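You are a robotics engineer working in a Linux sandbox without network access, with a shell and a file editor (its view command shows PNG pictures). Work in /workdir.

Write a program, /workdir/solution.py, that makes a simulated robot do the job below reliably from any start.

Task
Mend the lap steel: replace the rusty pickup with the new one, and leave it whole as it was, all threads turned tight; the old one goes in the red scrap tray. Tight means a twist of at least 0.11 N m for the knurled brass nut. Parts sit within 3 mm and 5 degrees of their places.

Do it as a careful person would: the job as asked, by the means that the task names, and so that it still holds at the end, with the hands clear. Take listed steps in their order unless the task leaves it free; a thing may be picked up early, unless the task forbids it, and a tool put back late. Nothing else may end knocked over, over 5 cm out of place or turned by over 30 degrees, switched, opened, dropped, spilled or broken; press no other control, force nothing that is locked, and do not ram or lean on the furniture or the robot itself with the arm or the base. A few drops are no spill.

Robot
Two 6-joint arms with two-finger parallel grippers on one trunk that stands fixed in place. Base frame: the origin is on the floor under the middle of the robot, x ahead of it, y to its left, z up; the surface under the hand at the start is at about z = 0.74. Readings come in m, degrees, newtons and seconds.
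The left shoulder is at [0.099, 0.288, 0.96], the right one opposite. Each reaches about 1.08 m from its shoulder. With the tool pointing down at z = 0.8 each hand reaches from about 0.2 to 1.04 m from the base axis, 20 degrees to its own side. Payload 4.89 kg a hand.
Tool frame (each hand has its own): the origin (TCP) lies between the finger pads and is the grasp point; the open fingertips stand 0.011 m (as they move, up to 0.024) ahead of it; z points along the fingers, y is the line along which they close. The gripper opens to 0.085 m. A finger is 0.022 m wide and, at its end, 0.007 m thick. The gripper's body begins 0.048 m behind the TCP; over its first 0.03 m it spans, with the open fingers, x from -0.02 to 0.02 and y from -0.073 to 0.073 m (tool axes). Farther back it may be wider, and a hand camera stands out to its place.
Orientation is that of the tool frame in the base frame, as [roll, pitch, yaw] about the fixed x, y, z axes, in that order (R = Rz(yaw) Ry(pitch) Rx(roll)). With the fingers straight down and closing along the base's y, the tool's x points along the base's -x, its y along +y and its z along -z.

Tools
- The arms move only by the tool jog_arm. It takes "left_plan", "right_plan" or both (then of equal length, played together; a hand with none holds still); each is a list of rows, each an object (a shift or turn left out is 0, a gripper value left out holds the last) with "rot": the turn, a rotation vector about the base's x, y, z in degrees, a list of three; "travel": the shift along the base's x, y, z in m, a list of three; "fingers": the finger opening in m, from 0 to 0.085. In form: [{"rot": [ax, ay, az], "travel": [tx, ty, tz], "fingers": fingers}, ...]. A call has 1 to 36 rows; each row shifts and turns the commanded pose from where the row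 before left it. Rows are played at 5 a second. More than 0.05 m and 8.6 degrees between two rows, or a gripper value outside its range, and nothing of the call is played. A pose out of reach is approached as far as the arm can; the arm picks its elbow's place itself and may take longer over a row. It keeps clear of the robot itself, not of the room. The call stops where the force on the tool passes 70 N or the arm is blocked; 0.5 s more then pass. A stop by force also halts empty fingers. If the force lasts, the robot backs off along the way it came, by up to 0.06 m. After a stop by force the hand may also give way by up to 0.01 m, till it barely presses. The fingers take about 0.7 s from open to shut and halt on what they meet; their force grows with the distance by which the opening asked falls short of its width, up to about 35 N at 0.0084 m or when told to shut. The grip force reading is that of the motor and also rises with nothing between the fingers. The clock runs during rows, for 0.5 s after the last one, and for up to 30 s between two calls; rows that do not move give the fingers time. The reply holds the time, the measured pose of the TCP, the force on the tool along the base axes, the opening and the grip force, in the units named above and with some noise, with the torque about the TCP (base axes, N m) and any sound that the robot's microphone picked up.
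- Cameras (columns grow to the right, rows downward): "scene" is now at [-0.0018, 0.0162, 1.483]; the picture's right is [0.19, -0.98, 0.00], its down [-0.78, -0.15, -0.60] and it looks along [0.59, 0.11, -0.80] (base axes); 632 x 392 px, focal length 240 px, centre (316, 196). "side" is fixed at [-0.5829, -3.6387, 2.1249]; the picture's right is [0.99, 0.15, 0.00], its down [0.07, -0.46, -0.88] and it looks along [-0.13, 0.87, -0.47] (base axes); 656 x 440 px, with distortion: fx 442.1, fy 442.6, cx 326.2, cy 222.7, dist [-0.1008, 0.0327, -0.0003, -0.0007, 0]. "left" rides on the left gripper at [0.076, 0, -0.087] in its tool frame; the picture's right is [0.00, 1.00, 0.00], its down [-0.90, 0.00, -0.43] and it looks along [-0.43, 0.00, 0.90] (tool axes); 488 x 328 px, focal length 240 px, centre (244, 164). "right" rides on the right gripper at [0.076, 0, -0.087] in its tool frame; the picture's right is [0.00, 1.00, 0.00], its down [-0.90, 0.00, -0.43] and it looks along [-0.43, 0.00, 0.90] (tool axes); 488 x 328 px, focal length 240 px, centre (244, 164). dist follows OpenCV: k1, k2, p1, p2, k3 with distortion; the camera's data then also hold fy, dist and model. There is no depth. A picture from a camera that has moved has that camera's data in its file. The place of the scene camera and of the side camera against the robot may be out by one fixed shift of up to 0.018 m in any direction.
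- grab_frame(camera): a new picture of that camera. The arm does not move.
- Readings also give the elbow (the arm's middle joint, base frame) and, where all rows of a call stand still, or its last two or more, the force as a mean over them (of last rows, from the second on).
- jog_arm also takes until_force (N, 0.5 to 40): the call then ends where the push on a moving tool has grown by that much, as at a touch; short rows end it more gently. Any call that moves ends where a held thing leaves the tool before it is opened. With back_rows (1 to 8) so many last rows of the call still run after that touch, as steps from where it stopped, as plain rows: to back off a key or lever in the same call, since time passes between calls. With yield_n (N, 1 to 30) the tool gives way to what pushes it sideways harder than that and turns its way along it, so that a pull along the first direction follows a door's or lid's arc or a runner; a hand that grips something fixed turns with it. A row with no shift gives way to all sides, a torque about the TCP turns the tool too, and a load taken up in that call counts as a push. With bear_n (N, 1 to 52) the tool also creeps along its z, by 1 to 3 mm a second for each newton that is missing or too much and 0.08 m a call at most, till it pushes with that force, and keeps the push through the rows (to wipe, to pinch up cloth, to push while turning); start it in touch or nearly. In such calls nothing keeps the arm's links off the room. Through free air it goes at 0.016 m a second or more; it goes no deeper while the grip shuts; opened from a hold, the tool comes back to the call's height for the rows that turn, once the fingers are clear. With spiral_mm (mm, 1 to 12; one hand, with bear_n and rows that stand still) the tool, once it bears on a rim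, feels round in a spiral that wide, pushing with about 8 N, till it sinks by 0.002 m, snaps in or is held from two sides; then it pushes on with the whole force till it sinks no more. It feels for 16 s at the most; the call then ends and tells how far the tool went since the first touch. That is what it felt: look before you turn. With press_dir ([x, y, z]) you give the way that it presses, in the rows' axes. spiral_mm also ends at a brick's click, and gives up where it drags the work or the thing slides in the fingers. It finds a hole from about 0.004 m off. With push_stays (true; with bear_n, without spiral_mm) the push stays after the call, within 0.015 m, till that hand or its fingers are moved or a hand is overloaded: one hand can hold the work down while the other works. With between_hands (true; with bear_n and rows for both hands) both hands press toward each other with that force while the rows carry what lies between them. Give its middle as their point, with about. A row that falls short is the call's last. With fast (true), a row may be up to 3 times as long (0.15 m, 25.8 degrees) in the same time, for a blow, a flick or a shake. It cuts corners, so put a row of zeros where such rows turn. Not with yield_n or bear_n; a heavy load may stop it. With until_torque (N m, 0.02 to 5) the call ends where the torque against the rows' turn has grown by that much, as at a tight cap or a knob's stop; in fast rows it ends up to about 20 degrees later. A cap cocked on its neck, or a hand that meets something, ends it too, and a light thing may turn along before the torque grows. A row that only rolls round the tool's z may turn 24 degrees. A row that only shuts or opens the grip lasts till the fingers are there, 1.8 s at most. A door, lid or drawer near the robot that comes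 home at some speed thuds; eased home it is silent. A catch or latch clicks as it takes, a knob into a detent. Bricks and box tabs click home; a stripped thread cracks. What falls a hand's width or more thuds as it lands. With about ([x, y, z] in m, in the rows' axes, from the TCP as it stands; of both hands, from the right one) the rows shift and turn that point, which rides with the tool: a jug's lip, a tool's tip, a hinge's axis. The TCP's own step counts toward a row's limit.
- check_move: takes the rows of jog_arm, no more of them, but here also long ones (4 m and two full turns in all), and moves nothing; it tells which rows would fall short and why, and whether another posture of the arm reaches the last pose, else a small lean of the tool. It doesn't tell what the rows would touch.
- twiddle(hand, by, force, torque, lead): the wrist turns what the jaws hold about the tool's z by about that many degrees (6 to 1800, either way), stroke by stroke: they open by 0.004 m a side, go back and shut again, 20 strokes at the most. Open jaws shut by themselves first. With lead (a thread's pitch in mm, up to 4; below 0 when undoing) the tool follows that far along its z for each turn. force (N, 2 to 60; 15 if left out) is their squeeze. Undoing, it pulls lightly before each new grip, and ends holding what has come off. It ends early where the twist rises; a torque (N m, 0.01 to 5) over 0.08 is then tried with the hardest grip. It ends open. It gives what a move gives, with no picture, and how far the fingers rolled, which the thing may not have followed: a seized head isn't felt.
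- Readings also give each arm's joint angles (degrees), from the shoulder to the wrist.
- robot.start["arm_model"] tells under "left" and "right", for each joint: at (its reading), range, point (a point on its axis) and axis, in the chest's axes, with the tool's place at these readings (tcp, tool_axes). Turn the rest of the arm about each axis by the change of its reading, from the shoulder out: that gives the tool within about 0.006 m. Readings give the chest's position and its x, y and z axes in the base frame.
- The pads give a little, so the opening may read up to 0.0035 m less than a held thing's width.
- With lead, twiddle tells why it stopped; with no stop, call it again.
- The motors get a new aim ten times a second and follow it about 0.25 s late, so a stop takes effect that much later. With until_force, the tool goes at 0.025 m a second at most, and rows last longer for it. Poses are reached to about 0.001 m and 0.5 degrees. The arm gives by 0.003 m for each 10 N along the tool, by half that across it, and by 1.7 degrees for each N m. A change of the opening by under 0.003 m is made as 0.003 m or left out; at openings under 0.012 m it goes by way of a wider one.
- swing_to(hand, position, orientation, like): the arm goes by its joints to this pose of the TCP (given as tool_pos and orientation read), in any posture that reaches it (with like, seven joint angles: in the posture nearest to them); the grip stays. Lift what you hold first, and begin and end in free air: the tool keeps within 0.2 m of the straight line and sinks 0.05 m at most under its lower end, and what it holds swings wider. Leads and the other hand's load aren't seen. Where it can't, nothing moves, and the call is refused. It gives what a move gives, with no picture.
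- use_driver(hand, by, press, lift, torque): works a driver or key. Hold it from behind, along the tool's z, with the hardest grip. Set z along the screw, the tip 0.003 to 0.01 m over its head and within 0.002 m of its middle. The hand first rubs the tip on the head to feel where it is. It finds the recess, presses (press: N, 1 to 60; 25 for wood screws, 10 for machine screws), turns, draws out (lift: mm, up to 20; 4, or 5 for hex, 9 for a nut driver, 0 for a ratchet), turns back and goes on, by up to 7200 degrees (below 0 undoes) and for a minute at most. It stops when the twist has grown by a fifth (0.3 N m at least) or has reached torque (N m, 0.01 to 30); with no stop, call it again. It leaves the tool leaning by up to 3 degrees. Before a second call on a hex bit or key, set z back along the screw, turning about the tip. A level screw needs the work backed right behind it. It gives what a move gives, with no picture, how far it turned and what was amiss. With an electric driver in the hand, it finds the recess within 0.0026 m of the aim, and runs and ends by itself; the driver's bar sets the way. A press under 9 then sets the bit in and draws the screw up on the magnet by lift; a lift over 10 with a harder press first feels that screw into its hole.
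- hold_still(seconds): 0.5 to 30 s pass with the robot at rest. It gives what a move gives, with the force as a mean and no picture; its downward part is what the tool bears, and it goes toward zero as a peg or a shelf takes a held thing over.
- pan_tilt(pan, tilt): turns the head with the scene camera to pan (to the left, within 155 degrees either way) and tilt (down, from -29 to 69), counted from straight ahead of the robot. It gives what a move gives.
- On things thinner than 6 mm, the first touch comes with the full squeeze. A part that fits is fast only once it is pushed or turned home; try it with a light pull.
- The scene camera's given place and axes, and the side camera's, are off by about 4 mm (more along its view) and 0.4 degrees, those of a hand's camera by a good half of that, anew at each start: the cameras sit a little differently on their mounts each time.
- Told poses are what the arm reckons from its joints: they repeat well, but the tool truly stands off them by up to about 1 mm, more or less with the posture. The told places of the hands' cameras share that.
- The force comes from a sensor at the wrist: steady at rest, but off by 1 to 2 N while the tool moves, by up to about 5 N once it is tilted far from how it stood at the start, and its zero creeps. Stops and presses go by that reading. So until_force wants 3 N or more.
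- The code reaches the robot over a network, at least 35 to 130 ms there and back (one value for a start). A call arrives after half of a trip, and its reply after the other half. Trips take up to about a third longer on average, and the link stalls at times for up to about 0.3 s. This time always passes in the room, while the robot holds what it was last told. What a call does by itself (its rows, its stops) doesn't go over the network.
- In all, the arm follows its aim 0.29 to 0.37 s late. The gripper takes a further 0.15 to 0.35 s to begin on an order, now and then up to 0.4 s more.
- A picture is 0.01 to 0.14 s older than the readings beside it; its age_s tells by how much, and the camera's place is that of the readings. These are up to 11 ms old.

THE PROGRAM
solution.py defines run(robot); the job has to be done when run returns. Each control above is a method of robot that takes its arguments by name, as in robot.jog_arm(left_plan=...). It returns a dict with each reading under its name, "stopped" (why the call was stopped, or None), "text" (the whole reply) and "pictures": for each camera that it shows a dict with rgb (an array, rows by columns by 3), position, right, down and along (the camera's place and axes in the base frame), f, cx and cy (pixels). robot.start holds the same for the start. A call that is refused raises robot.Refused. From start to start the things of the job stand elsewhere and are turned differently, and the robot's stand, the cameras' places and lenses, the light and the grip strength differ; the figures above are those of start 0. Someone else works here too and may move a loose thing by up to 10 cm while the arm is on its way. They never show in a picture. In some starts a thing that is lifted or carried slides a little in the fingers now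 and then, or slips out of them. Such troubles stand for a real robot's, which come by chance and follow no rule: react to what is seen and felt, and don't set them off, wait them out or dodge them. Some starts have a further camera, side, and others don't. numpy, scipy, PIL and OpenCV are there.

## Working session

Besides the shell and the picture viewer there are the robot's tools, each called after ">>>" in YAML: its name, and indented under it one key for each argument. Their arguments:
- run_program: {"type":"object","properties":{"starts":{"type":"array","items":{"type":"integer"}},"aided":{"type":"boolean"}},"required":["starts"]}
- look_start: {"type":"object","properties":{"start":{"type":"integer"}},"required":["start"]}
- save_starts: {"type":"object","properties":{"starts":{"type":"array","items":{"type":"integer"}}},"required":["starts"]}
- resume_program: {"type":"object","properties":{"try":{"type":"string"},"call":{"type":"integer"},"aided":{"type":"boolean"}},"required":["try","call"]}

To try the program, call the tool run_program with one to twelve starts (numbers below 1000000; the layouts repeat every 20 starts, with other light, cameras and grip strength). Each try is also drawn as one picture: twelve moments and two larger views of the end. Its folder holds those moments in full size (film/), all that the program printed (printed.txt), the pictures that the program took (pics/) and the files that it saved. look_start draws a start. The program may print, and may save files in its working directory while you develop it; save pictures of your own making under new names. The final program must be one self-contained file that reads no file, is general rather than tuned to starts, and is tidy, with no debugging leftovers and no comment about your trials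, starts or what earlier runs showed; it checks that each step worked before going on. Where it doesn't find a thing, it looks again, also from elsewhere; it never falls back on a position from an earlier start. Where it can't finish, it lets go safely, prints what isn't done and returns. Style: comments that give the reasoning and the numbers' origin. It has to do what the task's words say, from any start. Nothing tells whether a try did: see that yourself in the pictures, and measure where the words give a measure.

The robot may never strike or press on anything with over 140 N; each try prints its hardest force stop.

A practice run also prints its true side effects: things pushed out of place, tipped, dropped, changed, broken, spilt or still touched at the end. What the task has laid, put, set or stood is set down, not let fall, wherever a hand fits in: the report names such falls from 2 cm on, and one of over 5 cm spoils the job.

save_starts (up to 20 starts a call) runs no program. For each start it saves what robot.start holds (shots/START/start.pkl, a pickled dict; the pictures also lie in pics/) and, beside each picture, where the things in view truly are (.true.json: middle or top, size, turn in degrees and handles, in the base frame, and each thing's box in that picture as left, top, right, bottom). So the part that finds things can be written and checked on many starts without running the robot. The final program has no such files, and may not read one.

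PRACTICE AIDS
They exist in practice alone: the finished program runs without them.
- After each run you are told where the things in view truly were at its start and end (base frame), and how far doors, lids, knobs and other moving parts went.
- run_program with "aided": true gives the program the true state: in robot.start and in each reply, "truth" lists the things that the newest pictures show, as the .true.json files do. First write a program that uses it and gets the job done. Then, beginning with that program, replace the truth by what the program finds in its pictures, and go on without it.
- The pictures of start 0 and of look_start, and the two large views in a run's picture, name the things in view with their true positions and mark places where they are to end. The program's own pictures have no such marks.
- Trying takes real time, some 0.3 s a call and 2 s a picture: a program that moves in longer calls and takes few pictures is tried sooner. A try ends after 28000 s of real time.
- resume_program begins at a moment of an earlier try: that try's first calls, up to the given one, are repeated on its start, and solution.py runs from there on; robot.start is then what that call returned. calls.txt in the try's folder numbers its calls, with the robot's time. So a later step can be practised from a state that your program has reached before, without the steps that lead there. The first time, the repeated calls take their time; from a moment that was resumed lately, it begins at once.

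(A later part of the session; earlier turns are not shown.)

```bash
cd /workdir && ls && wc -l src/* && cat src/f_job.py
```

```text
build.sh
dev
pics
runs
shots
solution.py
src
start0
view
    9 src/0_head.py
  102 src/a_geometry.py
  112 src/b_shapes.py
  143 src/c_view.py
  106 src/d_find.py
   79 src/e_arm.py
  470 src/f_job.py
 1021 total
# ---------------------------------------------------------------------------
# The job
# ---------------------------------------------------------------------------

TABLE = 0.74        # as told; the guitar's measured pose takes over once it is known
# Heights of the TCP over the table:
OVERHEAD = 0.32     # fingertips clear of the upright leaflet (0.27)
SURVEY = 0.22       # the hand camera takes in about 0.25 x 0.5 m of the table
CARRY = 0.12        # a held pickup passes 12 mm over the nut, the guitar's highest point
STUD_TOP = 0.006    # the nut stands this far over its seat before it takes the thread
PITCH = 1.0         # mm a turn
TIGHT = 0.11        # N m, from the task
TWIST_AIM = 0.26    # finger-tight with a margin; the pads slip at 0.01 N m for each newton of grip
TRIES = 5


class GiveUp(Exception):
    """A step can't be done."""


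class Setback(Exception):
    """A step went wrong in a way that a fresh look and another try can mend."""


class Job:
    def __init__(self, robot):
        self.robot = robot
        self.arm = Arm(robot, "left")
        self.table = TABLE
        self.mount = None       # the hand camera in the tool's frame, once calibrated
        self.places = {}        # each thing's pose when it was last seen
        self.held = None
        self.grip = None        # the held part's pose in the tool's frame

    # ----- where things are

    @property
    def bench(self):
        """A frame under the pocket, square to the guitar, with x away from the robot."""
        guitar = self.places[GUITAR]
        return frame(place_of(guitar), yaw=wrapped(yaw_of(guitar), 180))

    def seat_of(self, part):
        return frame(apply(self.places[GUITAR], part.seat), yaw=yaw_of(self.bench))

    def in_tray(self, pose):
        if TRAY not in self.places:
            return False
        inside = (TRAY.length / 2 - 0.01, TRAY.width / 2 - 0.01, TRAY.height / 2)
        return bool(np.all(abs(apply(inv(self.places[TRAY]), place_of(pose))) < inside))

    def clearance(self, points, but):
        """How near some points come, seen from above, to any known thing but one."""
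        gaps = [np.inf]
        for thing, pose in self.places.items():
            if thing is not but:
                hull = cv2.convexHull(thing.outline.astype(np.float32))
                gaps += [-cv2.pointPolygonTest(hull, tuple(point[:2] / MM), True) * MM
                         for point in apply(inv(pose), points)]
        return min(gaps)

    # ----- getting about

    def rise(self, height):
        missing = self.table + height - self.arm.pose[2, 3]
        if missing > 2 * MM:
            self.arm.move(raised(self.arm.pose, missing))
            self.check_held()

    def go_over(self, place, height, yaw=0.0):
        """Up, across and down again, never slantwise; an empty hand opens on the way."""
        self.rise(max(height, CARRY))
        goal = hand_down((*place[:2], self.table + height), yaw)
        drop = self.arm.pose[2, 3] - goal[2, 3]
        if drop < 5 * MM:
            drop = 0
        stopped = self.arm.move(raised(goal, drop), fingers=None if self.held else WIDE)
        if drop and not stopped:
            stopped = self.arm.move(goal, step=0.02)
        self.check_held()
        if stopped or norm(place_of(self.arm.pose) - place_of(goal)) > 0.01:
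            raise Setback(f"the hand didn't get there ({stopped})")

    def ease_to(self, goal, fingers=None):
        """Move among the things slowly, stopping at any touch."""
        stopped = self.arm.move(goal, fingers, step=0.004, until_force=6)
        self.check_held()
        if stopped:
            raise Setback("the hand met something on its way")

    # ----- looking

    def look(self):
        picture = self.robot.grab_frame(camera="left")["pictures"]["left"]
        return View(picture, self.arm.pose, self.arm.opening, self.mount)

    def overview(self):
        return View(self.robot.grab_frame(camera="scene")["pictures"]["scene"])

    def overviews(self):
        """Pictures of the head camera: as it stands, then turned to other sides."""
        yield self.overview()
        for pan in (0, 30, -30):
            self.robot.pan_tilt(pan=pan, tilt=50)
            yield self.overview()

    def follow(self, thing, view):
        """Whether the thing shows within 2 cm of its last place; that place is brought up to date."""
        last = self.places.get(thing)
        if last is None:
            return False
        yaws = yaw_of(last) + np.arange(-12, 13, 2) if thing.period else None
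        guesses = [last, *likely_poses(view, thing, place_of(last), 0.02, 1.5 * MM, yaws)]
        return self.note(thing, best_fit(view, thing, guesses, LYING))

    def spot(self, thing, view):
        """Whether the thing shows anywhere under the hand; its place is brought up to date."""
        x, y, _ = apply(view.tool, (0.02, 0, 0))
        if thing is TRAY:   # its colour and outline place it well enough, even behind a held pickup
            poses = likely_poses(view, TRAY, np.array([x, y, self.table]), 0.18, least=0.8)
            return self.note(TRAY, poses[0] if poses else None)
        if self.follow(thing, view):
            return True
        # A part that has slipped out may lie on the guitar, the pickup or the rest as well.
        levels = [0] if thing is GUITAR else [0, BODY_TOP, OLD.seat[2] + OLD.height, NUT.seat[2]]
        guesses = [raised(pose, TRAY_FLOOR * self.in_tray(pose)) for level in levels
                   for pose in likely_poses(view, thing, np.array([x, y, self.table + level]), 0.18)]
        return self.note(thing, best_fit(view, thing, guesses, LYING))

    def note(self, thing, pose):
        if pose is not None:
            self.places[thing] = pose
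        return pose is not None

    def lookouts(self, thing):
        """Where to look from: its last place, where the head camera sees its like, then all over the bench."""
        if thing in self.places:
            last = self.places[thing]
            if thing.seat is not None:
                yield place_of(last), CARRY + 0.02, self.grip_yaw(thing)
            yield place_of(last), SURVEY, yaw_of(self.bench)
        for pose in likely_poses(self.overview(), thing, place_of(self.bench), 0.4, 3 * MM, least=1.25)[:1]:
            yield place_of(pose), SURVEY, yaw_of(self.bench)
        for x, y in ((-0.15, 0.05), (-0.02, 0), (-0.02, 0.25), (-0.22, 0.25), (-0.25, -0.05), (-0.15, -0.25)):
            yield apply(self.bench, (x, y, 0)), SURVEY, yaw_of(self.bench)

    def find(self, thing):
        for place, height, yaw in self.lookouts(thing):
            self.go_over(place, height, yaw)
            if self.spot(thing, self.look()):
                return self.places[thing]
        raise GiveUp(f"the {thing.name} is nowhere to be seen")

    def take_stock(self):
        """Find the guitar and calibrate the hand camera on it; see that all else is there."""
        # The right hand isn't needed. It waits high up on its own side, out of the way and the view.
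        idle = Arm(self.robot, "right")
        idle.move(hand_down((*place_of(idle.pose)[:2], TABLE + 0.36)))
        idle.move(hand_down((0.42, -0.48, TABLE + 0.36)))
        for view in self.overviews():
            # The search takes in all that the hand can reach; a true guitar scores about 0.9.
            rough = likely_poses(view, GUITAR, np.array([0.6, 0.1, TABLE]), 0.5, 6 * MM, least=0.7)
            if rough and self.measure_guitar(rough[0]):
                break
        else:
            raise GiveUp("the lap steel is nowhere to be seen")
        self.find(TRAY)
        self.find(NEW)

    def measure_guitar(self, rough):
        self.rise(OVERHEAD)
        self.go_over(place_of(rough) - [0.02, 0, 0], SURVEY, wrapped(yaw_of(rough), 180))
        views = [self.look()]
        guesses = likely_poses(views[0], GUITAR, place_of(rough), 0.12, yaws=yaw_of(rough) + np.arange(-20, 21, 2))
        if not self.note(GUITAR, best_fit(views[0], GUITAR, guesses, LEVEL)):
            return False
        # Seen from opposite sides, a shift of the camera on the hand shows twice as large.
        for y, yaw in ((0.02, 80), (-0.02, -80), (0, 0)):
            self.go_over(apply(self.bench, (0, y, 0)), CARRY, yaw_of(self.bench) + yaw)
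            views.append(self.look())
        mount, guitar, share = calibrate(views, self.places[GUITAR])
        if share >= 0.8:
            self.mount, self.places[GUITAR], self.table = mount, guitar, guitar[2, 3]
        return share >= 0.8

    def watch_guitar(self):
        """Measure the guitar afresh from over its pocket: it lies loose, and work on it can shift it."""
        for height in (CARRY, SURVEY, CARRY):
            self.go_over(place_of(self.bench), height, yaw_of(self.bench))
            view = self.look()
            if self.spot(GUITAR, view) and height == CARRY:
                return view
        raise GiveUp("the lap steel is out of sight")

    def is_seated(self, part):
        """Whether the part shows at its seat, within 2.5 mm and 4 degrees (the task allows 3 and 5)."""
        view = self.watch_guitar()
        seat = self.seat_of(part)
        if part is NUT:     # from over the pocket the camera looks straight down on it and can't tell its height
            self.go_over(place_of(seat), CARRY, yaw_of(seat))
            view = self.look()
        pose = best_fit(view, part, [raised(seat, lift) for lift in (0, 0.004, 0.008)], LEVEL)
        return (self.note(part, pose) and norm(place_of(pose) - place_of(seat)) < 0.0025
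                and norm(turn_between(seat, pose)) < 4)

    def is_scrapped(self, part):
        self.find(TRAY)
        return self.in_tray(self.find(part))

    # ----- holding

    def check_held(self):
        # The pads give by up to 3.5 mm; any narrower and the part is gone.
        if self.held and self.arm.opening < self.held.width - 0.005:
            part, self.held = self.held, None
            self.places[part][:2, 3] = self.arm.pose[:2, 3]     # the search begins under the hand
            self.arm.wait(1)
            raise Setback(f"the {part.name} slipped out of the fingers")

    def watch_held(self, view):
        """Measure how the part sits in the fingers now. Returns whether it could be made out."""
        guesses = [raised(view.tool @ self.grip, -slide) for slide in (0, 0.003, 0.006, -0.003)]
        pose = best_fit(view.unmasked(), self.held, guesses, GRIPPED)
        if pose is not None:
            self.grip = inv(view.tool) @ pose
        return pose is not None

    def grip_yaw(self, part):
        """Across a long part; for the nut, the least turn that leaves the fingers room."""
        pose = self.places[part]
        if part.period:
            return wrapped(yaw_of(pose), 180)
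        if pose[2, 3] > self.table + BODY_TOP / 2:
            return yaw_of(self.bench)

        def room(yaw):
            fingers = apply(frame(place_of(pose), yaw=yaw), [(0, y, 0) for y in (-0.04, -0.02, 0.02, 0.04)])
            return min(self.clearance(fingers, but=part), 0.02)

        return max((0, 30, -30, 60, -60, 90), key=room)

    def grasp_pose(self, part):
        return hand_down(place_of(self.places[part]) + [0, 0, part.hold], self.grip_yaw(part))

    def pick(self, part):
        self.find(part)
        # Look again from just over it: it may have been moved while the hand was on its way.
        self.go_over(place_of(self.places[part]), CARRY, self.grip_yaw(part))
        self.ease_to(raised(self.grasp_pose(part), 0.025), fingers=part.width + 0.014)
        if not self.follow(part, self.look()):
            raise Setback(f"the {part.name} is no longer where it was")
        # A long part's yaw is known but for a half turn: keep the hand's side.
        yaw = yaw_of(self.arm.pose) + wrapped(self.grip_yaw(part) - yaw_of(self.arm.pose), 180)
        grasp = hand_down(place_of(self.grasp_pose(part)), yaw)
        self.arm.move_exactly(raised(grasp, 0.025))
        self.ease_to(raised(self.arm.pose, -0.025))
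        if part is NUT and norm((place_of(grasp) - place_of(self.seat_of(NUT)))[:2]) < 0.003:
            self.unscrew()
        self.arm.grip(0)
        if abs(self.arm.opening - part.width) > 0.004:
            self.arm.grip(part.width + 0.014)
            raise Setback(f"the fingers missed the {part.name}")
        self.held, self.grip = part, inv(hand_down((0, 0, part.hold)))
        # Slowly at first, so that a part that binds doesn't take the guitar up with it.
        self.ease_to(raised(self.arm.pose, 0.016))

    def release(self, pose):
        part, self.held = self.held, None
        self.places[part] = pose
        self.arm.grip(part.width + 0.012)
        self.arm.move(raised(self.arm.pose, 0.025), step=0.01)

    def lower_to(self, goal, hover):
        """Bring the held part to hover over a pose and let it down till it bears.

        Returns how far over that pose it then stands.
        """
        self.ease_to(raised(goal, hover) @ inv(self.grip))
        self.watch_held(self.look())
        self.arm.move_exactly(raised(goal, hover) @ inv(self.grip))
        self.check_held()
        touched = self.arm.touch_down(hover + 0.006)
        self.check_held()
        if not touched:
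            raise Setback(f"nothing bears the {self.held.name} there")
        return self.height_over(goal)

    def height_over(self, goal):
        """How far the held part's higher end stands over a pose."""
        self.watch_held(self.look())
        ends = [(s * self.held.length / 2, 0, 0) for s in (-1, 1)]
        return apply(inv(goal) @ self.arm.pose @ self.grip, ends)[:, 2].max()

    # ----- putting down

    def free_spot(self, part):
        """A bare piece of table in front of the guitar, with room for the fingers all round."""
        view = self.overview()
        x, y = np.meshgrid(np.linspace(-1, 1, 31) * (part.length / 2 + 0.02), np.linspace(-0.05, 0.05, 21))
        patch = np.c_[x.ravel(), y.ravel(), np.zeros(x.size)]

        def merit(spot):
            pixels = view.pixels(apply(inv(view.camera) @ spot, patch))
            bare = np.mean(view.has_colour(view.sample(pixels[None])[0], WOOD) & view.shows(pixels))
            return min(bare, 0.9) + 5 * min(self.clearance([place_of(spot)], but=part), 0.085)

        # The nearest of those that are good enough wins.
        spot = max((self.bench @ frame((-0.18, y, 0)) for y in (0, -0.1, 0.1, -0.2, 0.2)), key=merit)
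        if merit(spot) < 1:
            raise Setback("no bare table in sight")
        return spot

    def park(self, part):
        self.rise(CARRY)
        spot = self.free_spot(part)
        self.go_over(place_of(spot), CARRY, yaw_of(spot))
        self.watch_held(self.look())
        if self.lower_to(spot, 0.012) > 0.006:
            raise Setback("something lies in the way on the table")
        self.release(spot)

    def scrap(self, part):
        self.go_over(place_of(self.places[TRAY]), CARRY, yaw_of(self.bench))
        view = self.look()
        self.watch_held(view)
        tray = self.places[TRAY] if self.spot(TRAY, view) else self.find(TRAY)
        floor = frame((*tray[:2, 3], self.table + TRAY_FLOOR), yaw=wrapped(yaw_of(tray), 90))
        self.go_over(place_of(floor), CARRY, yaw_of(floor))
        if self.lower_to(floor, TRAY.height + 0.005) > 0.006:
            raise Setback("the pickup came down on the tray's rim")
        self.release(floor)
        if not self.is_scrapped(part):
            raise Setback("the pickup isn't in the tray")

    def seat(self, part):
        """Put the pickup into its pocket, or the rest onto its two posts."""
        self.watch_held(self.watch_guitar())
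        seat = self.seat_of(part)
        # A part that misses stands at least 5 mm high, on the pocket's rim or on a post. Only then is it
        # felt in: the spiral would drag the whole guitar along by a part that is home already.
        if self.lower_to(seat, 0.017) > 0.004:
            self.arm.jog([{}] * 5, bear_n=5, spiral_mm=3)
            self.check_held()
            if self.height_over(seat) > 0.004:
                raise Setback(f"the {part.name} didn't go home")
        self.release(seat)
        if not self.is_seated(part):
            raise Setback(f"the {part.name} doesn't sit in its place")

    # ----- the nut

    def unscrew(self):
        """Six turns of thread; a call does about two and a half, and ends holding the nut once it is off."""
        for _ in range(6):
            self.arm.twiddle(by=-1800, force=25, torque=0.4, lead=-PITCH)
            if self.arm.opening < NUT.width + 0.002:
                return
        raise Setback("the nut didn't come off")

    def screw_on(self, part):
        self.watch_held(self.watch_guitar())
        seat = self.seat_of(part)
        self.go_over(place_of(seat), CARRY, yaw_of(seat))
        self.lower_to(raised(seat, STUD_TOP), 0.009)
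        # Half a turn under a light push starts the thread; it has taken if it withstands a pull.
        self.arm.jog([{"rot": [0, 0, -20]}] * 9, bear_n=3)
        self.check_held()
        holds = self.arm.move(raised(self.arm.pose, 0.005), step=0.5 * MM, until_force=5)
        self.check_held()
        if not holds:
            raise Setback("the nut didn't take the thread")
        self.held, self.places[part] = None, raised(seat, STUD_TOP)
        self.regrip_nut(STUD_TOP, 0)
        if not any(self.arm.twiddle(by=1800, force=15, torque=0.08, lead=PITCH) for _ in range(5)):
            raise Setback("the nut turns without getting firm")
        if not self.is_seated(part):
            raise Setback("the nut is firm before it is down")

    def regrip_nut(self, height, yaw):
        """Stand the open fingers round the nut, on the stud's axis."""
        self.arm.grip(NUT.width + 0.014)
        grasp = hand_down(place_of(self.seat_of(NUT)) + [0, 0, height + NUT.hold], yaw_of(self.bench) + yaw)
        self.arm.move(raised(self.arm.pose, grasp[2, 3] + 0.015 - self.arm.pose[2, 3]), step=0.01)
        self.arm.move_exactly(raised(grasp, 0.015))
        self.ease_to(raised(self.arm.pose, -0.015))

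    def tighten(self):
        """Turn on in small steps, reading the twist after each: it grows by 0.015 N m a degree."""
        self.go_over(place_of(self.seat_of(NUT)), CARRY, yaw_of(self.bench))
        self.regrip_nut(0, 30)
        zero = self.arm.twist
        self.arm.grip(0)
        readings, narrowest, twist = [0], self.arm.opening, 0
        for _ in range(30):
            self.arm.jog([{"rot": [0, 0, -3]}])
            readings.append(self.arm.twist - zero)
            twist = max(twist, np.mean(readings[-2:]))      # never on the strength of one reading
            narrowest = min(narrowest, self.arm.opening)
            slipping = self.arm.opening > narrowest + 0.3 * MM      # the pads ride up over the knurl
            if twist > TWIST_AIM or (slipping and twist > 1.8 * TIGHT):
                break
        self.arm.grip(NUT.width + 0.014)
        if twist < 1.3 * TIGHT:
            raise Setback(f"the nut took a twist of only {twist:.2f} N m")
        print(f"The nut took a twist of {twist:.2f} N m.")

    # ----- the steps

    def bring(self, part, put_down):
        if not self.held:
            self.pick(part)
        put_down(part)

    def take_off(self, part, put_down):
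        if part not in self.places:
            self.watch_guitar()
            self.places[part] = self.seat_of(part)      # where to look for it first
        self.bring(part, put_down)

    def inspect(self):
        if not self.is_scrapped(OLD):
            self.bring(OLD, self.scrap)
        for part in (REST, NUT):
            if not self.is_seated(part):
                raise Setback(f"the {part.name} doesn't show in its place")

    def steps(self):
        return [("find the lap steel, the new pickup and the tray", self.take_stock),
                ("take the nut off", lambda: self.take_off(NUT, self.park)),
                ("take the hand rest off", lambda: self.take_off(REST, self.park)),
                ("put the rusty pickup in the scrap tray", lambda: self.take_off(OLD, self.scrap)),
                ("fit the new pickup", lambda: self.bring(NEW, self.seat)),
                ("put the hand rest back", lambda: self.bring(REST, self.seat)),
                ("run the nut down", lambda: self.bring(NUT, self.screw_on)),
                ("tighten the nut", self.tighten),
                ("check the whole", self.inspect)]

    def attempt(self, name, step):
        for _ in range(TRIES):
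            try:
                return step()
            except (Setback, self.robot.Refused) as trouble:
                print(f"Setback in '{name}': {trouble}.")
        raise GiveUp(f"{TRIES} tries came to nothing")

    def withdraw(self):
        """Set down what is still held, on bare table if there is any, and lift the hand clear."""
        with suppress(Setback, self.robot.Refused):
            if self.held:
                self.park(self.held)
        with suppress(Setback, self.robot.Refused):
            if self.held:
                self.arm.touch_down(self.arm.pose[2, 3] - self.table)
                self.release(self.arm.pose @ self.grip)
            self.arm.grip(min(self.arm.opening + 0.012, WIDE))
            self.rise(SURVEY)


def run(robot):
    job = Job(robot)
    to_do = job.steps()
    try:
        while to_do:
            job.attempt(*to_do[0])
            to_do.pop(0)
        print("The lap steel is mended, and the rusty pickup lies in the scrap tray.")
    except GiveUp as reason:
        print(f"Stopped: {reason}. Not done: {'; '.join(name for name, _ in to_do)}.")
    finally:
        job.withdraw()
```

```bash
cd /workdir && ls runs/018_start22 && grep -v '^#call' runs/018_start22/out.txt | tail -150 | cut -c1-220
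```

```text
calls.txt
film
film.png
log.pkl
out.txt
pics
printed.txt
solution.py
   FIT new pickup gripped q=0.70 [622.4, 47.8, 826.9] yaw -0.1 tilt 0.2 | hand [2.4, -3.3, 33.1] yaw 0.1 tilt 0.0
>> lower_to [624.8, 50.4, 766.1] yaw 0.1 tilt 0.0 0.017
#158 jog_arm {'until_force': 6} t=392.8 p=[0.6269, 0.0533, 0.8165] o=[-180.0, -0.2, 180.0] F=[-0.3, -0.4, -0.9] T=[0.04, -0.03, 0.01] w=0.0371 g=28.5   
#159 look
   FIT new pickup gripped q=0.74 [624.4, 50.0, 783.5] yaw -0.0 tilt 0.2 | hand [2.4, -3.3, 33.0] yaw 0.0 tilt 0.0
#160 jog_arm  t=393.8 p=[0.627, 0.0532, 0.8158] o=[179.9, 0.4, -179.5] F=[-0.1, -0.4, -0.9] T=[0.06, -0.01, 0.01] w=0.0371 g=28.2   
#161 jog_arm  t=394.7 p=[0.6269, 0.0542, 0.8155] o=[180.0, -0.2, -180.0] F=[-0.5, -0.3, -1.1] T=[0.05, -0.06, -0.02] w=0.0371 g=28.3   
#162 jog_arm  t=395.6 p=[0.6271, 0.0529, 0.817] o=[180.0, -0.1, -180.0] F=[-0.3, -0.3, -1.1] T=[0.06, -0.03, -0.02] w=0.0371 g=28.9   
#163 jog_arm {'until_force': 4} t=399.9 p=[0.6274, 0.0527, 0.803] o=[180.0, -0.1, -180.0] F=[-0.2, -0.7, 0.4] T=[0.04, -0.07, -0.01] w=0.0371 g=29.3  stopped in row 18 (left hand): the force on the tool changed by as muc
>> height_over [624.8, 50.4, 766.1] yaw 0.1 tilt 0.0
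#164 look
   FIT new pickup gripped q=0.72 [625.0, 49.4, 769.9] yaw -0.0 tilt 0.1 | hand [2.4, -3.3, 33.1] yaw 0.0 tilt 0.0
<< height_over 0.0038913468587395525
<< lower_to 0.0038913468587395525
>> release [624.8, 50.4, 766.1] yaw 0.1 tilt 0.0
#165 jog_arm  t=401.3 p=[0.6274, 0.0527, 0.803] o=[180.0, -0.1, -180.0] F=[-0.3, -0.1, 0.0] T=[0.0, -0.05, -0.01] w=0.0464 g=0.1   
#166 jog_arm  t=402.6 p=[0.6276, 0.0527, 0.8282] o=[180.0, -0.1, -180.0] F=[-0.2, 0.0, -0.8] T=[0.02, -0.01, -0.02] w=0.0464 g=0.0   
>> is_seated new pickup
#167 jog_arm  t=403.5 p=[0.6273, 0.0526, 0.8595] o=[-179.9, -0.1, -180.0] F=[-0.4, -0.4, -0.9] T=[0.05, -0.04, -0.01] w=0.0464 g=0.1   
#168 jog_arm  t=405.0 p=[0.6252, 0.0509, 0.8607] o=[-179.8, -0.3, -180.0] F=[-0.5, 0.2, -0.3] T=[-0.03, -0.06, -0.01] w=0.0853 g=0.0   
#169 look
   FIT lap steel lying q=0.98 [624.7, 50.3, 740.2] yaw 0.1 tilt 0.0 
   FIT new pickup level q=0.85 [625.4, 49.0, 768.3] yaw 0.1 tilt 0.0 
<< is_seated False
PRINT Setback in 'fit the new pickup': the new pickup doesn't sit in its place.
>> pick new pickup
#170 jog_arm  t=406.3 p=[0.6246, 0.0504, 0.8796] o=[-179.8, -0.2, -180.0] F=[0.1, -0.2, -0.6] T=[0.03, 0.02, -0.01] w=0.0853 g=0.0   
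#171 jog_arm  t=407.2 p=[0.6256, 0.0495, 0.8797] o=[-179.9, 0.2, 180.0] F=[-0.1, 0.3, -0.4] T=[-0.04, -0.01, -0.01] w=0.0853 g=0.2   
#172 look
   FIT new pickup lying q=0.87 [625.1, 48.8, 768.2] yaw 0.1 tilt 0.0 
#173 jog_arm  t=408.3 p=[0.6251, 0.0483, 0.8797] o=[179.7, -0.3, -179.5] F=[-0.2, -0.2, -0.2] T=[0.05, -0.01, -0.02] w=0.0853 g=0.0   
#174 jog_arm  t=409.3 p=[0.6252, 0.0492, 0.8607] o=[-179.9, 0.2, 180.0] F=[-0.2, 0.0, -0.2] T=[0.0, -0.04, 0.0] w=0.0853 g=0.0   
#175 jog_arm {'until_force': 6} t=411.6 p=[0.6252, 0.0487, 0.829] o=[-179.9, 0.2, 180.0] F=[0.0, -0.2, 0.2] T=[0.03, 0.01, -0.01] w=0.0484 g=0.0   
#176 look
   FIT new pickup lying q=0.80 [625.6, 48.7, 768.3] yaw 0.1 tilt 0.0 
#177 jog_arm  t=412.7 p=[0.6253, 0.0487, 0.8292] o=[-179.8, -0.3, -180.0] F=[-0.4, -0.1, -0.2] T=[0.01, -0.05, -0.01] w=0.0484 g=0.1   
#178 jog_arm  t=413.6 p=[0.6253, 0.0486, 0.8292] o=[-179.9, 0.2, -180.0] F=[-0.2, -0.2, -0.2] T=[0.02, -0.03, -0.03] w=0.0484 g=0.1   
#179 jog_arm {'until_force': 6} t=415.6 p=[0.6252, 0.0489, 0.8044] o=[-179.9, 0.2, -180.0] F=[-0.1, 0.1, 0.3] T=[-0.01, -0.02, -0.01] w=0.0484 g=0.1   
#180 jog_arm  t=417.5 p=[0.6252, 0.0488, 0.8046] o=[-179.9, 0.2, -180.0] F=[0.2, 0.1, 0.2] T=[-0.05, 0.01, 0.0] w=0.0365 g=28.9   
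#181 jog_arm {'until_force': 6} t=419.2 p=[0.6247, 0.0489, 0.8201] o=[-179.9, 0.2, -180.0] F=[-0.3, -0.3, -2.2] T=[0.04, -0.02, 0.0] w=0.0365 g=28.7   
#182 jog_arm  t=420.3 p=[0.6254, 0.0486, 0.8601] o=[-179.9, 0.2, -180.0] F=[-0.2, -0.1, -1.9] T=[0.03, -0.01, 0.0] w=0.0365 g=29.1   
#183 jog_arm  t=421.4 p=[0.6244, 0.0499, 0.8606] o=[179.6, 0.1, -179.5] F=[0.3, -0.8, -1.3] T=[0.11, 0.04, 0.0] w=0.0365 g=28.9   
#184 look
   FIT lap steel lying q=0.96 [624.8, 49.6, 740.5] yaw 0.1 tilt 0.0 
   FIT new pickup gripped q=0.65 [624.7, 47.4, 824.6] yaw 0.4 tilt 0.4 | hand [-0.2, -2.7, 36.0] yaw 0.1 tilt 0.0
>> lower_to [624.8, 49.6, 766.5] yaw 0.1 tilt 0.0 0.017
#185 jog_arm {'until_force': 6} t=424.8 p=[0.6248, 0.0528, 0.8193] o=[-179.9, 0.2, -180.0] F=[0.3, 0.3, -1.1] T=[-0.06, 0.03, 0.0] w=0.0365 g=28.3   
#186 look
   FIT new pickup gripped q=0.68 [624.8, 50.0, 783.8] yaw -0.0 tilt 0.2 | hand [0.1, -2.7, 35.5] yaw 0.0 tilt 0.0
#187 jog_arm  t=425.9 p=[0.6248, 0.0528, 0.8189] o=[-179.8, -0.3, -180.0] F=[-0.2, -0.3, -0.9] T=[0.05, -0.03, -0.01] w=0.0365 g=28.1   
#188 jog_arm  t=426.8 p=[0.6247, 0.0525, 0.8185] o=[-179.9, 0.2, -180.0] F=[-0.5, -0.1, -1.5] T=[0.03, -0.05, 0.0] w=0.0365 g=28.3   
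#189 jog_arm  t=427.7 p=[0.6244, 0.0525, 0.82] o=[-179.9, 0.2, -180.0] F=[-0.5, 0.0, -1.3] T=[0.01, -0.07, 0.01] w=0.0365 g=28.6   
#190 jog_arm {'until_force': 4} t=432.1 p=[0.6253, 0.0521, 0.8056] o=[-179.9, 0.2, -180.0] F=[0.2, -0.3, 0.2] T=[-0.01, 0.01, 0.0] w=0.0365 g=28.6  stopped in row 19 (left hand): the force on the tool changed by as much 
>> height_over [624.8, 49.6, 766.5] yaw 0.1 tilt 0.0
#191 look
   FIT new pickup gripped q=0.66 [625.4, 49.3, 770.0] yaw 0.0 tilt 0.2 | hand [-0.0, -2.7, 35.7] yaw -0.0 tilt 0.0
<< height_over 0.0036180716562215667
<< lower_to 0.0036180716562215667
>> release [624.8, 49.6, 766.5] yaw 0.1 tilt 0.0
#192 jog_arm  t=433.5 p=[0.6253, 0.0521, 0.8056] o=[-179.9, 0.2, -180.0] F=[0.1, -0.1, 0.1] T=[0.01, 0.01, 0.0] w=0.0464 g=0.1   
#193 jog_arm  t=434.8 p=[0.6249, 0.0523, 0.8306] o=[-179.9, 0.2, -180.0] F=[0.3, 0.1, -0.6] T=[-0.01, 0.04, -0.02] w=0.0464 g=0.0   
>> is_seated new pickup
#194 jog_arm  t=435.7 p=[0.6248, 0.0525, 0.8601] o=[-179.9, 0.3, -180.0] F=[-0.2, 0.0, -0.6] T=[0.0, -0.03, -0.02] w=0.0464 g=0.1   
#195 jog_arm  t=437.2 p=[0.6249, 0.0493, 0.8602] o=[-179.9, 0.3, -180.0] F=[0.0, 0.3, -0.1] T=[-0.05, 0.0, -0.02] w=0.0853 g=0.1   
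#196 look
   FIT lap steel lying q=0.97 [624.5, 50.2, 740.1] yaw 0.0 tilt 0.0 
   FIT new pickup level q=0.84 [625.3, 48.7, 768.2] yaw 0.1 tilt 0.0 
<< is_seated False
PRINT Setback in 'fit the new pickup': the new pickup doesn't sit in its place.
>> pick new pickup
#197 jog_arm  t=438.5 p=[0.6248, 0.0494, 0.8799] o=[-179.8, 0.3, 179.9] F=[-0.3, -0.5, -0.5] T=[0.06, -0.04, -0.01] w=0.0853 g=0.0   
#198 jog_arm  t=439.4 p=[0.6254, 0.0484, 0.8801] o=[179.7, -0.2, -179.6] F=[-0.2, 0.2, 0.0] T=[-0.04, -0.01, 0.0] w=0.0853 g=0.0   
#199 look
   FIT new pickup lying q=0.83 [625.1, 48.5, 768.2] yaw 0.1 tilt 0.0 
#200 jog_arm  t=440.4 p=[0.6258, 0.0486, 0.8802] o=[-179.8, -0.1, 179.9] F=[-0.3, 0.3, -0.4] T=[-0.04, -0.04, -0.01] w=0.0853 g=0.0   
#201 jog_arm  t=441.5 p=[0.6246, 0.0486, 0.86] o=[-179.8, -0.2, 179.9] F=[0.0, 0.1, 0.3] T=[-0.01, -0.01, -0.01] w=0.0853 g=0.0   
#202 jog_arm {'until_force': 6} t=443.8 p=[0.6251, 0.0484, 0.8292] o=[179.6, 0.2, -179.6] F=[0.0, 0.1, 0.1] T=[-0.01, 0.01, 0.0] w=0.0484 g=0.1   
#203 look
   FIT new pickup lying q=0.83 [625.8, 48.9, 768.2] yaw 0.0 tilt 0.0 
#204 jog_arm  t=444.9 p=[0.6259, 0.0495, 0.8295] o=[-179.8, -0.2, 179.9] F=[-0.4, 0.0, -0.1] T=[0.0, -0.05, -0.01] w=0.0484 g=0.0   
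#205 jog_arm  t=445.7 p=[0.6259, 0.0487, 0.8294] o=[-179.8, -0.2, 179.9] F=[-0.2, 0.2, -0.2] T=[-0.02, -0.01, 0.0] w=0.0484 g=0.1   
#206 jog_arm {'until_force': 6} t=447.8 p=[0.6257, 0.0484, 0.8041] o=[-179.8, -0.3, 179.9] F=[-0.1, 0.0, 0.1] T=[0.0, -0.01, -0.01] w=0.0484 g=0.1   
#207 jog_arm  t=449.7 p=[0.6257, 0.0484, 0.8043] o=[-179.8, -0.2, 179.9] F=[-0.3, -0.2, 0.3] T=[-0.05, -0.03, 0.0] w=0.0365 g=29.0   
#208 jog_arm {'until_force': 6} t=451.4 p=[0.6258, 0.0485, 0.8205] o=[-179.8, -0.2, 179.9] F=[-0.1, 0.1, -1.8] T=[-0.03, 0.0, -0.02] w=0.0365 g=29.2   
#209 jog_arm  t=452.5 p=[0.6257, 0.0477, 0.8602] o=[-179.8, -0.2, 179.9] F=[-0.4, 0.0, -0.1] T=[-0.01, -0.07, -0.02] w=0.0 g=23.3  stopped in row 1 (left hand): the held thing left the tool; the commanded pose is now the
#210 hold_still {'seconds': 1} t=454.1 p=[0.6256, 0.0477, 0.8602] o=[-179.8, -0.2, 179.9] F=[-0.3, -0.1, 0.0] T=[-0.01, -0.04, -0.01] w=0.0 g=23.7   
PRINT Setback in 'fit the new pickup': the new pickup slipped out of the fingers.
>> pick new pickup
#211 jog_arm  t=455.0 p=[0.6262, 0.0475, 0.88] o=[-179.8, -0.2, 179.9] F=[-0.4, 0.2, -0.6] T=[-0.04, -0.05, -0.01] w=0.0 g=23.4   
#212 jog_arm  t=456.4 p=[0.6251, 0.0475, 0.8799] o=[-179.8, -0.2, 179.9] F=[-0.3, -0.1, -0.6] T=[0.01, -0.04, -0.02] w=0.0847 g=0.1   
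#213 look
   FIT new pickup lying q=0.79 [626.0, 53.9, 768.2] yaw 0.5 tilt 0.0 
#214 jog_arm  t=457.5 p=[0.626, 0.0544, 0.8802] o=[179.6, 0.2, -179.5] F=[-0.2, -0.3, -0.2] T=[0.04, -0.04, -0.01] w=0.0847 g=0.0   
#215 jog_arm  t=458.9 p=[0.626, 0.0534, 0.8602] o=[-179.8, -0.2, -179.5] F=[-0.1, 0.2, 0.3] T=[-0.05, 0.0, 0.0] w=0.0847 g=0.1   
#216 jog_arm {'until_force': 6} t=461.2 p=[0.6263, 0.0539, 0.829] o=[-179.9, 0.2, -179.5] F=[0.0, 0.0, 0.1] T=[0.01, 0.01, 0.01] w=0.0481 g=0.0   
#217 look
   FIT new pickup lying q=0.83 [626.0, 53.8, 768.4] yaw 1.2 tilt 0.0 
#218 jog_arm  t=462.2 p=[0.625, 0.0541, 0.83] o=[179.6, 0.1, -178.9] F=[-0.3, 0.2, -0.5] T=[-0.02, -0.04, 0.0] w=0.0481 g=0.0   
#219 jog_arm  t=463.1 p=[0.6262, 0.0542, 0.8289] o=[-179.9, -0.3, -178.9] F=[-0.2, -0.1, 0.0] T=[0.0, -0.02, 0.0] w=0.0481 g=0.0   
#220 jog_arm  t=464.0 p=[0.6264, 0.0539, 0.8301] o=[-179.8, 0.4, -178.9] F=[-0.2, -0.1, -0.2] T=[0.03, -0.02, -0.02] w=0.0481 g=0.0   
#221 jog_arm {'until_force': 6} t=466.1 p=[0.6266, 0.0537, 0.8045] o=[-179.8, 0.4, -178.9] F=[-0.3, -0.3, 0.5] T=[0.04, -0.04, -0.01] w=0.0481 g=0.1   
#222 jog_arm  t=467.9 p=[0.6266, 0.0531, 0.8052] o=[-179.6, 0.4, -179.0] F=[-0.5, -2.4, 0.2] T=[-0.11, -0.02, -0.08] w=0.0365 g=29.2   
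#223 jog_arm {'until_force': 6} t=469.7 p=[0.6265, 0.0543, 0.8201] o=[-179.8, 0.4, -178.9] F=[-0.2, -0.1, -2.1] T=[0.02, -0.03, 0.0] w=0.0365 g=28.7   
#224 jog_arm  t=470.9 p=[0.6265, 0.0543, 0.8604] o=[-179.8, 0.4, -178.9] F=[0.1, 0.2, -1.9] T=[-0.03, 0.0, -0.02] w=0.0365 g=29.0   
#225 jog_arm  t=471.8 p=[0.6248, 0.05, 0.86] o=[-179.7, -0.1, -179.9] F=[-0.3, 0.4, -1.7] T=[-0.05, -0.03, 0.0] w=0.0365 g=28.9   
#226 look
   FIT lap steel lying q=0.97 [624.6, 50.2, 739.8] yaw 0.1 tilt 0.0 
   FIT new pickup gripped q=0.77 [624.0, 52.1, 823.8] yaw -0.3 tilt 0.3 | hand [0.7, 2.3, 36.2] yaw 0.4 tilt 0.0
>> lower_to [624.6, 50.2, 765.8] yaw 0.1 tilt 0.0 0.017
#227 jog_arm {'until_force': 6} t=475.1 p=[0.6251, 0.0475, 0.8191] o=[179.7, 0.3, -179.4] F=[-0.4, 0.3, -0.9] T=[-0.05, -0.05, -0.01] w=0.0365 g=28.7   
#228 look
   FIT new pickup gripped q=0.73 [624.3, 50.0, 783.2] yaw 0.2 tilt 0.4 | hand [0.9, 2.3, 35.9] yaw 0.4 tilt 0.0
#229 jog_arm  t=476.2 p=[0.625, 0.0485, 0.8188] o=[-179.7, -0.1, -179.4] F=[-0.1, -0.2, -0.8] T=[0.03, 0.0, -0.02] w=0.0365 g=28.7   
#230 jog_arm  t=477.1 p=[0.6267, 0.0471, 0.8188] o=[179.6, -0.2, -179.5] F=[-0.2, 0.1, -1.3] T=[0.0, -0.01, -0.02] w=0.0365 g=28.8   
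#231 jog_arm  t=477.9 p=[0.6254, 0.0484, 0.8189] o=[-179.9, -0.1, -179.5] F=[0.1, 0.0, -1.4] T=[-0.01, 0.0, -0.01] w=0.0365 g=29.1   
#232 jog_arm {'until_force': 4} t=481.8 p=[0.6257, 0.0483, 0.8069] o=[-179.8, 0.0, -179.5] F=[-0.3, 0.5, 0.5] T=[-0.03, -0.04, 0.01] w=0.0365 g=28.8  stopped in row 16 (left hand): the force on the tool changed by as muc
>> height_over [624.6, 50.2, 765.8] yaw 0.1 tilt 0.0
#233 look
   FIT new pickup gripped q=0.75 [624.8, 50.5, 771.0] yaw 0.2 tilt 0.2 | hand [0.9, 2.3, 35.9] yaw 0.3 tilt 0.0
<< height_over 0.005115377856504449
<< lower_to 0.005115377856504449
#234 jog_arm {'bear_n': 5, 'spiral_mm': 3} t=499.2 p=[0.6261, 0.0502, 0.8067] o=[-179.9, -0.6, 178.5] F=[-2.4, 0.1, -2.0] T=[-0.02, 0.08, 0.01] w=0.036 g=28.7   
>> height_over [624.6, 50.2, 765.8] yaw 0.1 tilt 0.0
#235 look
   FIT new pickup gripped q=0.76 [624.6, 52.4, 771.1] yaw -1.6 tilt 0.6 | hand [1.2, 2.3, 35.6] yaw 0.1 tilt 0.0
<< height_over 0.00560344639111865
PRINT Setback in 'fit the new pickup': the new pickup didn't go home.
PRINT Stopped: 5 tries came to nothing. Not done: fit the new pickup; put the hand rest back; run the nut down; tighten the nut; check the whole.
#236 jog_arm  t=500.4 p=[0.6264, 0.0502, 0.8615] o=[-179.9, -0.4, 178.5] F=[0.0, -0.4, -1.9] T=[0.06, 0.02, -0.02] w=0.036 g=28.8   
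>> free_spot new pickup
<< free_spot [444.5, 149.9, 739.8] yaw 0.1 tilt 0.0
#238 jog_arm  t=502.4 p=[0.4441, 0.1498, 0.8598] o=[-179.9, 0.2, -180.0] F=[0.0, -0.2, -1.5] T=[0.04, 0.0, 0.0] w=0.036 g=28.7   
#239 look
   FIT new pickup gripped q=0.73 [442.9, 152.0, 824.3] yaw -0.1 tilt 0.2 | hand [1.3, 2.3, 35.5] yaw 0.1 tilt 0.0
>> lower_to [444.5, 149.9, 739.8] yaw 0.1 tilt 0.0 0.012
#240 jog_arm {'until_force': 6} t=507.2 p=[0.4461, 0.1479, 0.7877] o=[-180.0, 0.1, -179.6] F=[0.0, 0.0, -0.6] T=[0.01, -0.01, 0.01] w=0.036 g=28.3   
#241 look
   FIT new pickup gripped q=0.73 [444.8, 150.1, 752.2] yaw 0.2 tilt 0.1 | hand [1.3, 2.2, 35.5] yaw 0.2 tilt 0.0
#242 jog_arm  t=508.2 p=[0.4461, 0.1479, 0.7874] o=[-180.0, 0.1, -179.6] F=[0.2, -0.2, -0.7] T=[0.02, 0.02, -0.01] w=0.036 g=28.5   
#243 jog_arm {'until_force': 4} t=511.0 p=[0.4458, 0.1475, 0.7791] o=[-180.0, 0.0, -179.6] F=[0.1, -0.2, 0.2] T=[0.03, 0.02, -0.02] w=0.036 g=28.7  stopped in row 11 (left hand): the force on the tool changed by as much 
>> height_over [444.5, 149.9, 739.8] yaw 0.1 tilt 0.0
#244 look
   FIT new pickup gripped q=0.74 [444.6, 149.7, 743.6] yaw 0.3 tilt 0.0 | hand [1.2, 2.2, 35.5] yaw 0.1 tilt 0.0
<< height_over 0.0037132006511021525
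<< lower_to 0.0037132006511021525
>> release [444.5, 149.9, 739.8] yaw 0.1 tilt 0.0
#245 jog_arm  t=512.4 p=[0.4458, 0.1475, 0.7791] o=[-180.0, 0.0, -179.6] F=[-0.2, -0.3, 0.2] T=[0.03, -0.03, 0.0] w=0.0461 g=0.1   
#246 jog_arm  t=513.7 p=[0.4459, 0.1479, 0.8039] o=[-180.0, 0.1, -179.6] F=[-0.2, 0.0, -0.8] T=[0.02, -0.02, -0.02] w=0.0461 g=0.1   
#247 jog_arm  t=515.0 p=[0.4458, 0.1478, 0.8039] o=[179.5, 0.0, 179.9] F=[-0.3, 0.1, -0.5] T=[0.01, -0.03, -0.01] w=0.058 g=0.1   
#248 jog_arm  t=516.5 p=[0.4456, 0.1479, 0.9599] o=[179.5, 0.1, 179.9] F=[-0.4, -0.6, -0.9] T=[0.08, -0.04, -0.02] w=0.058 g=0.1   
```

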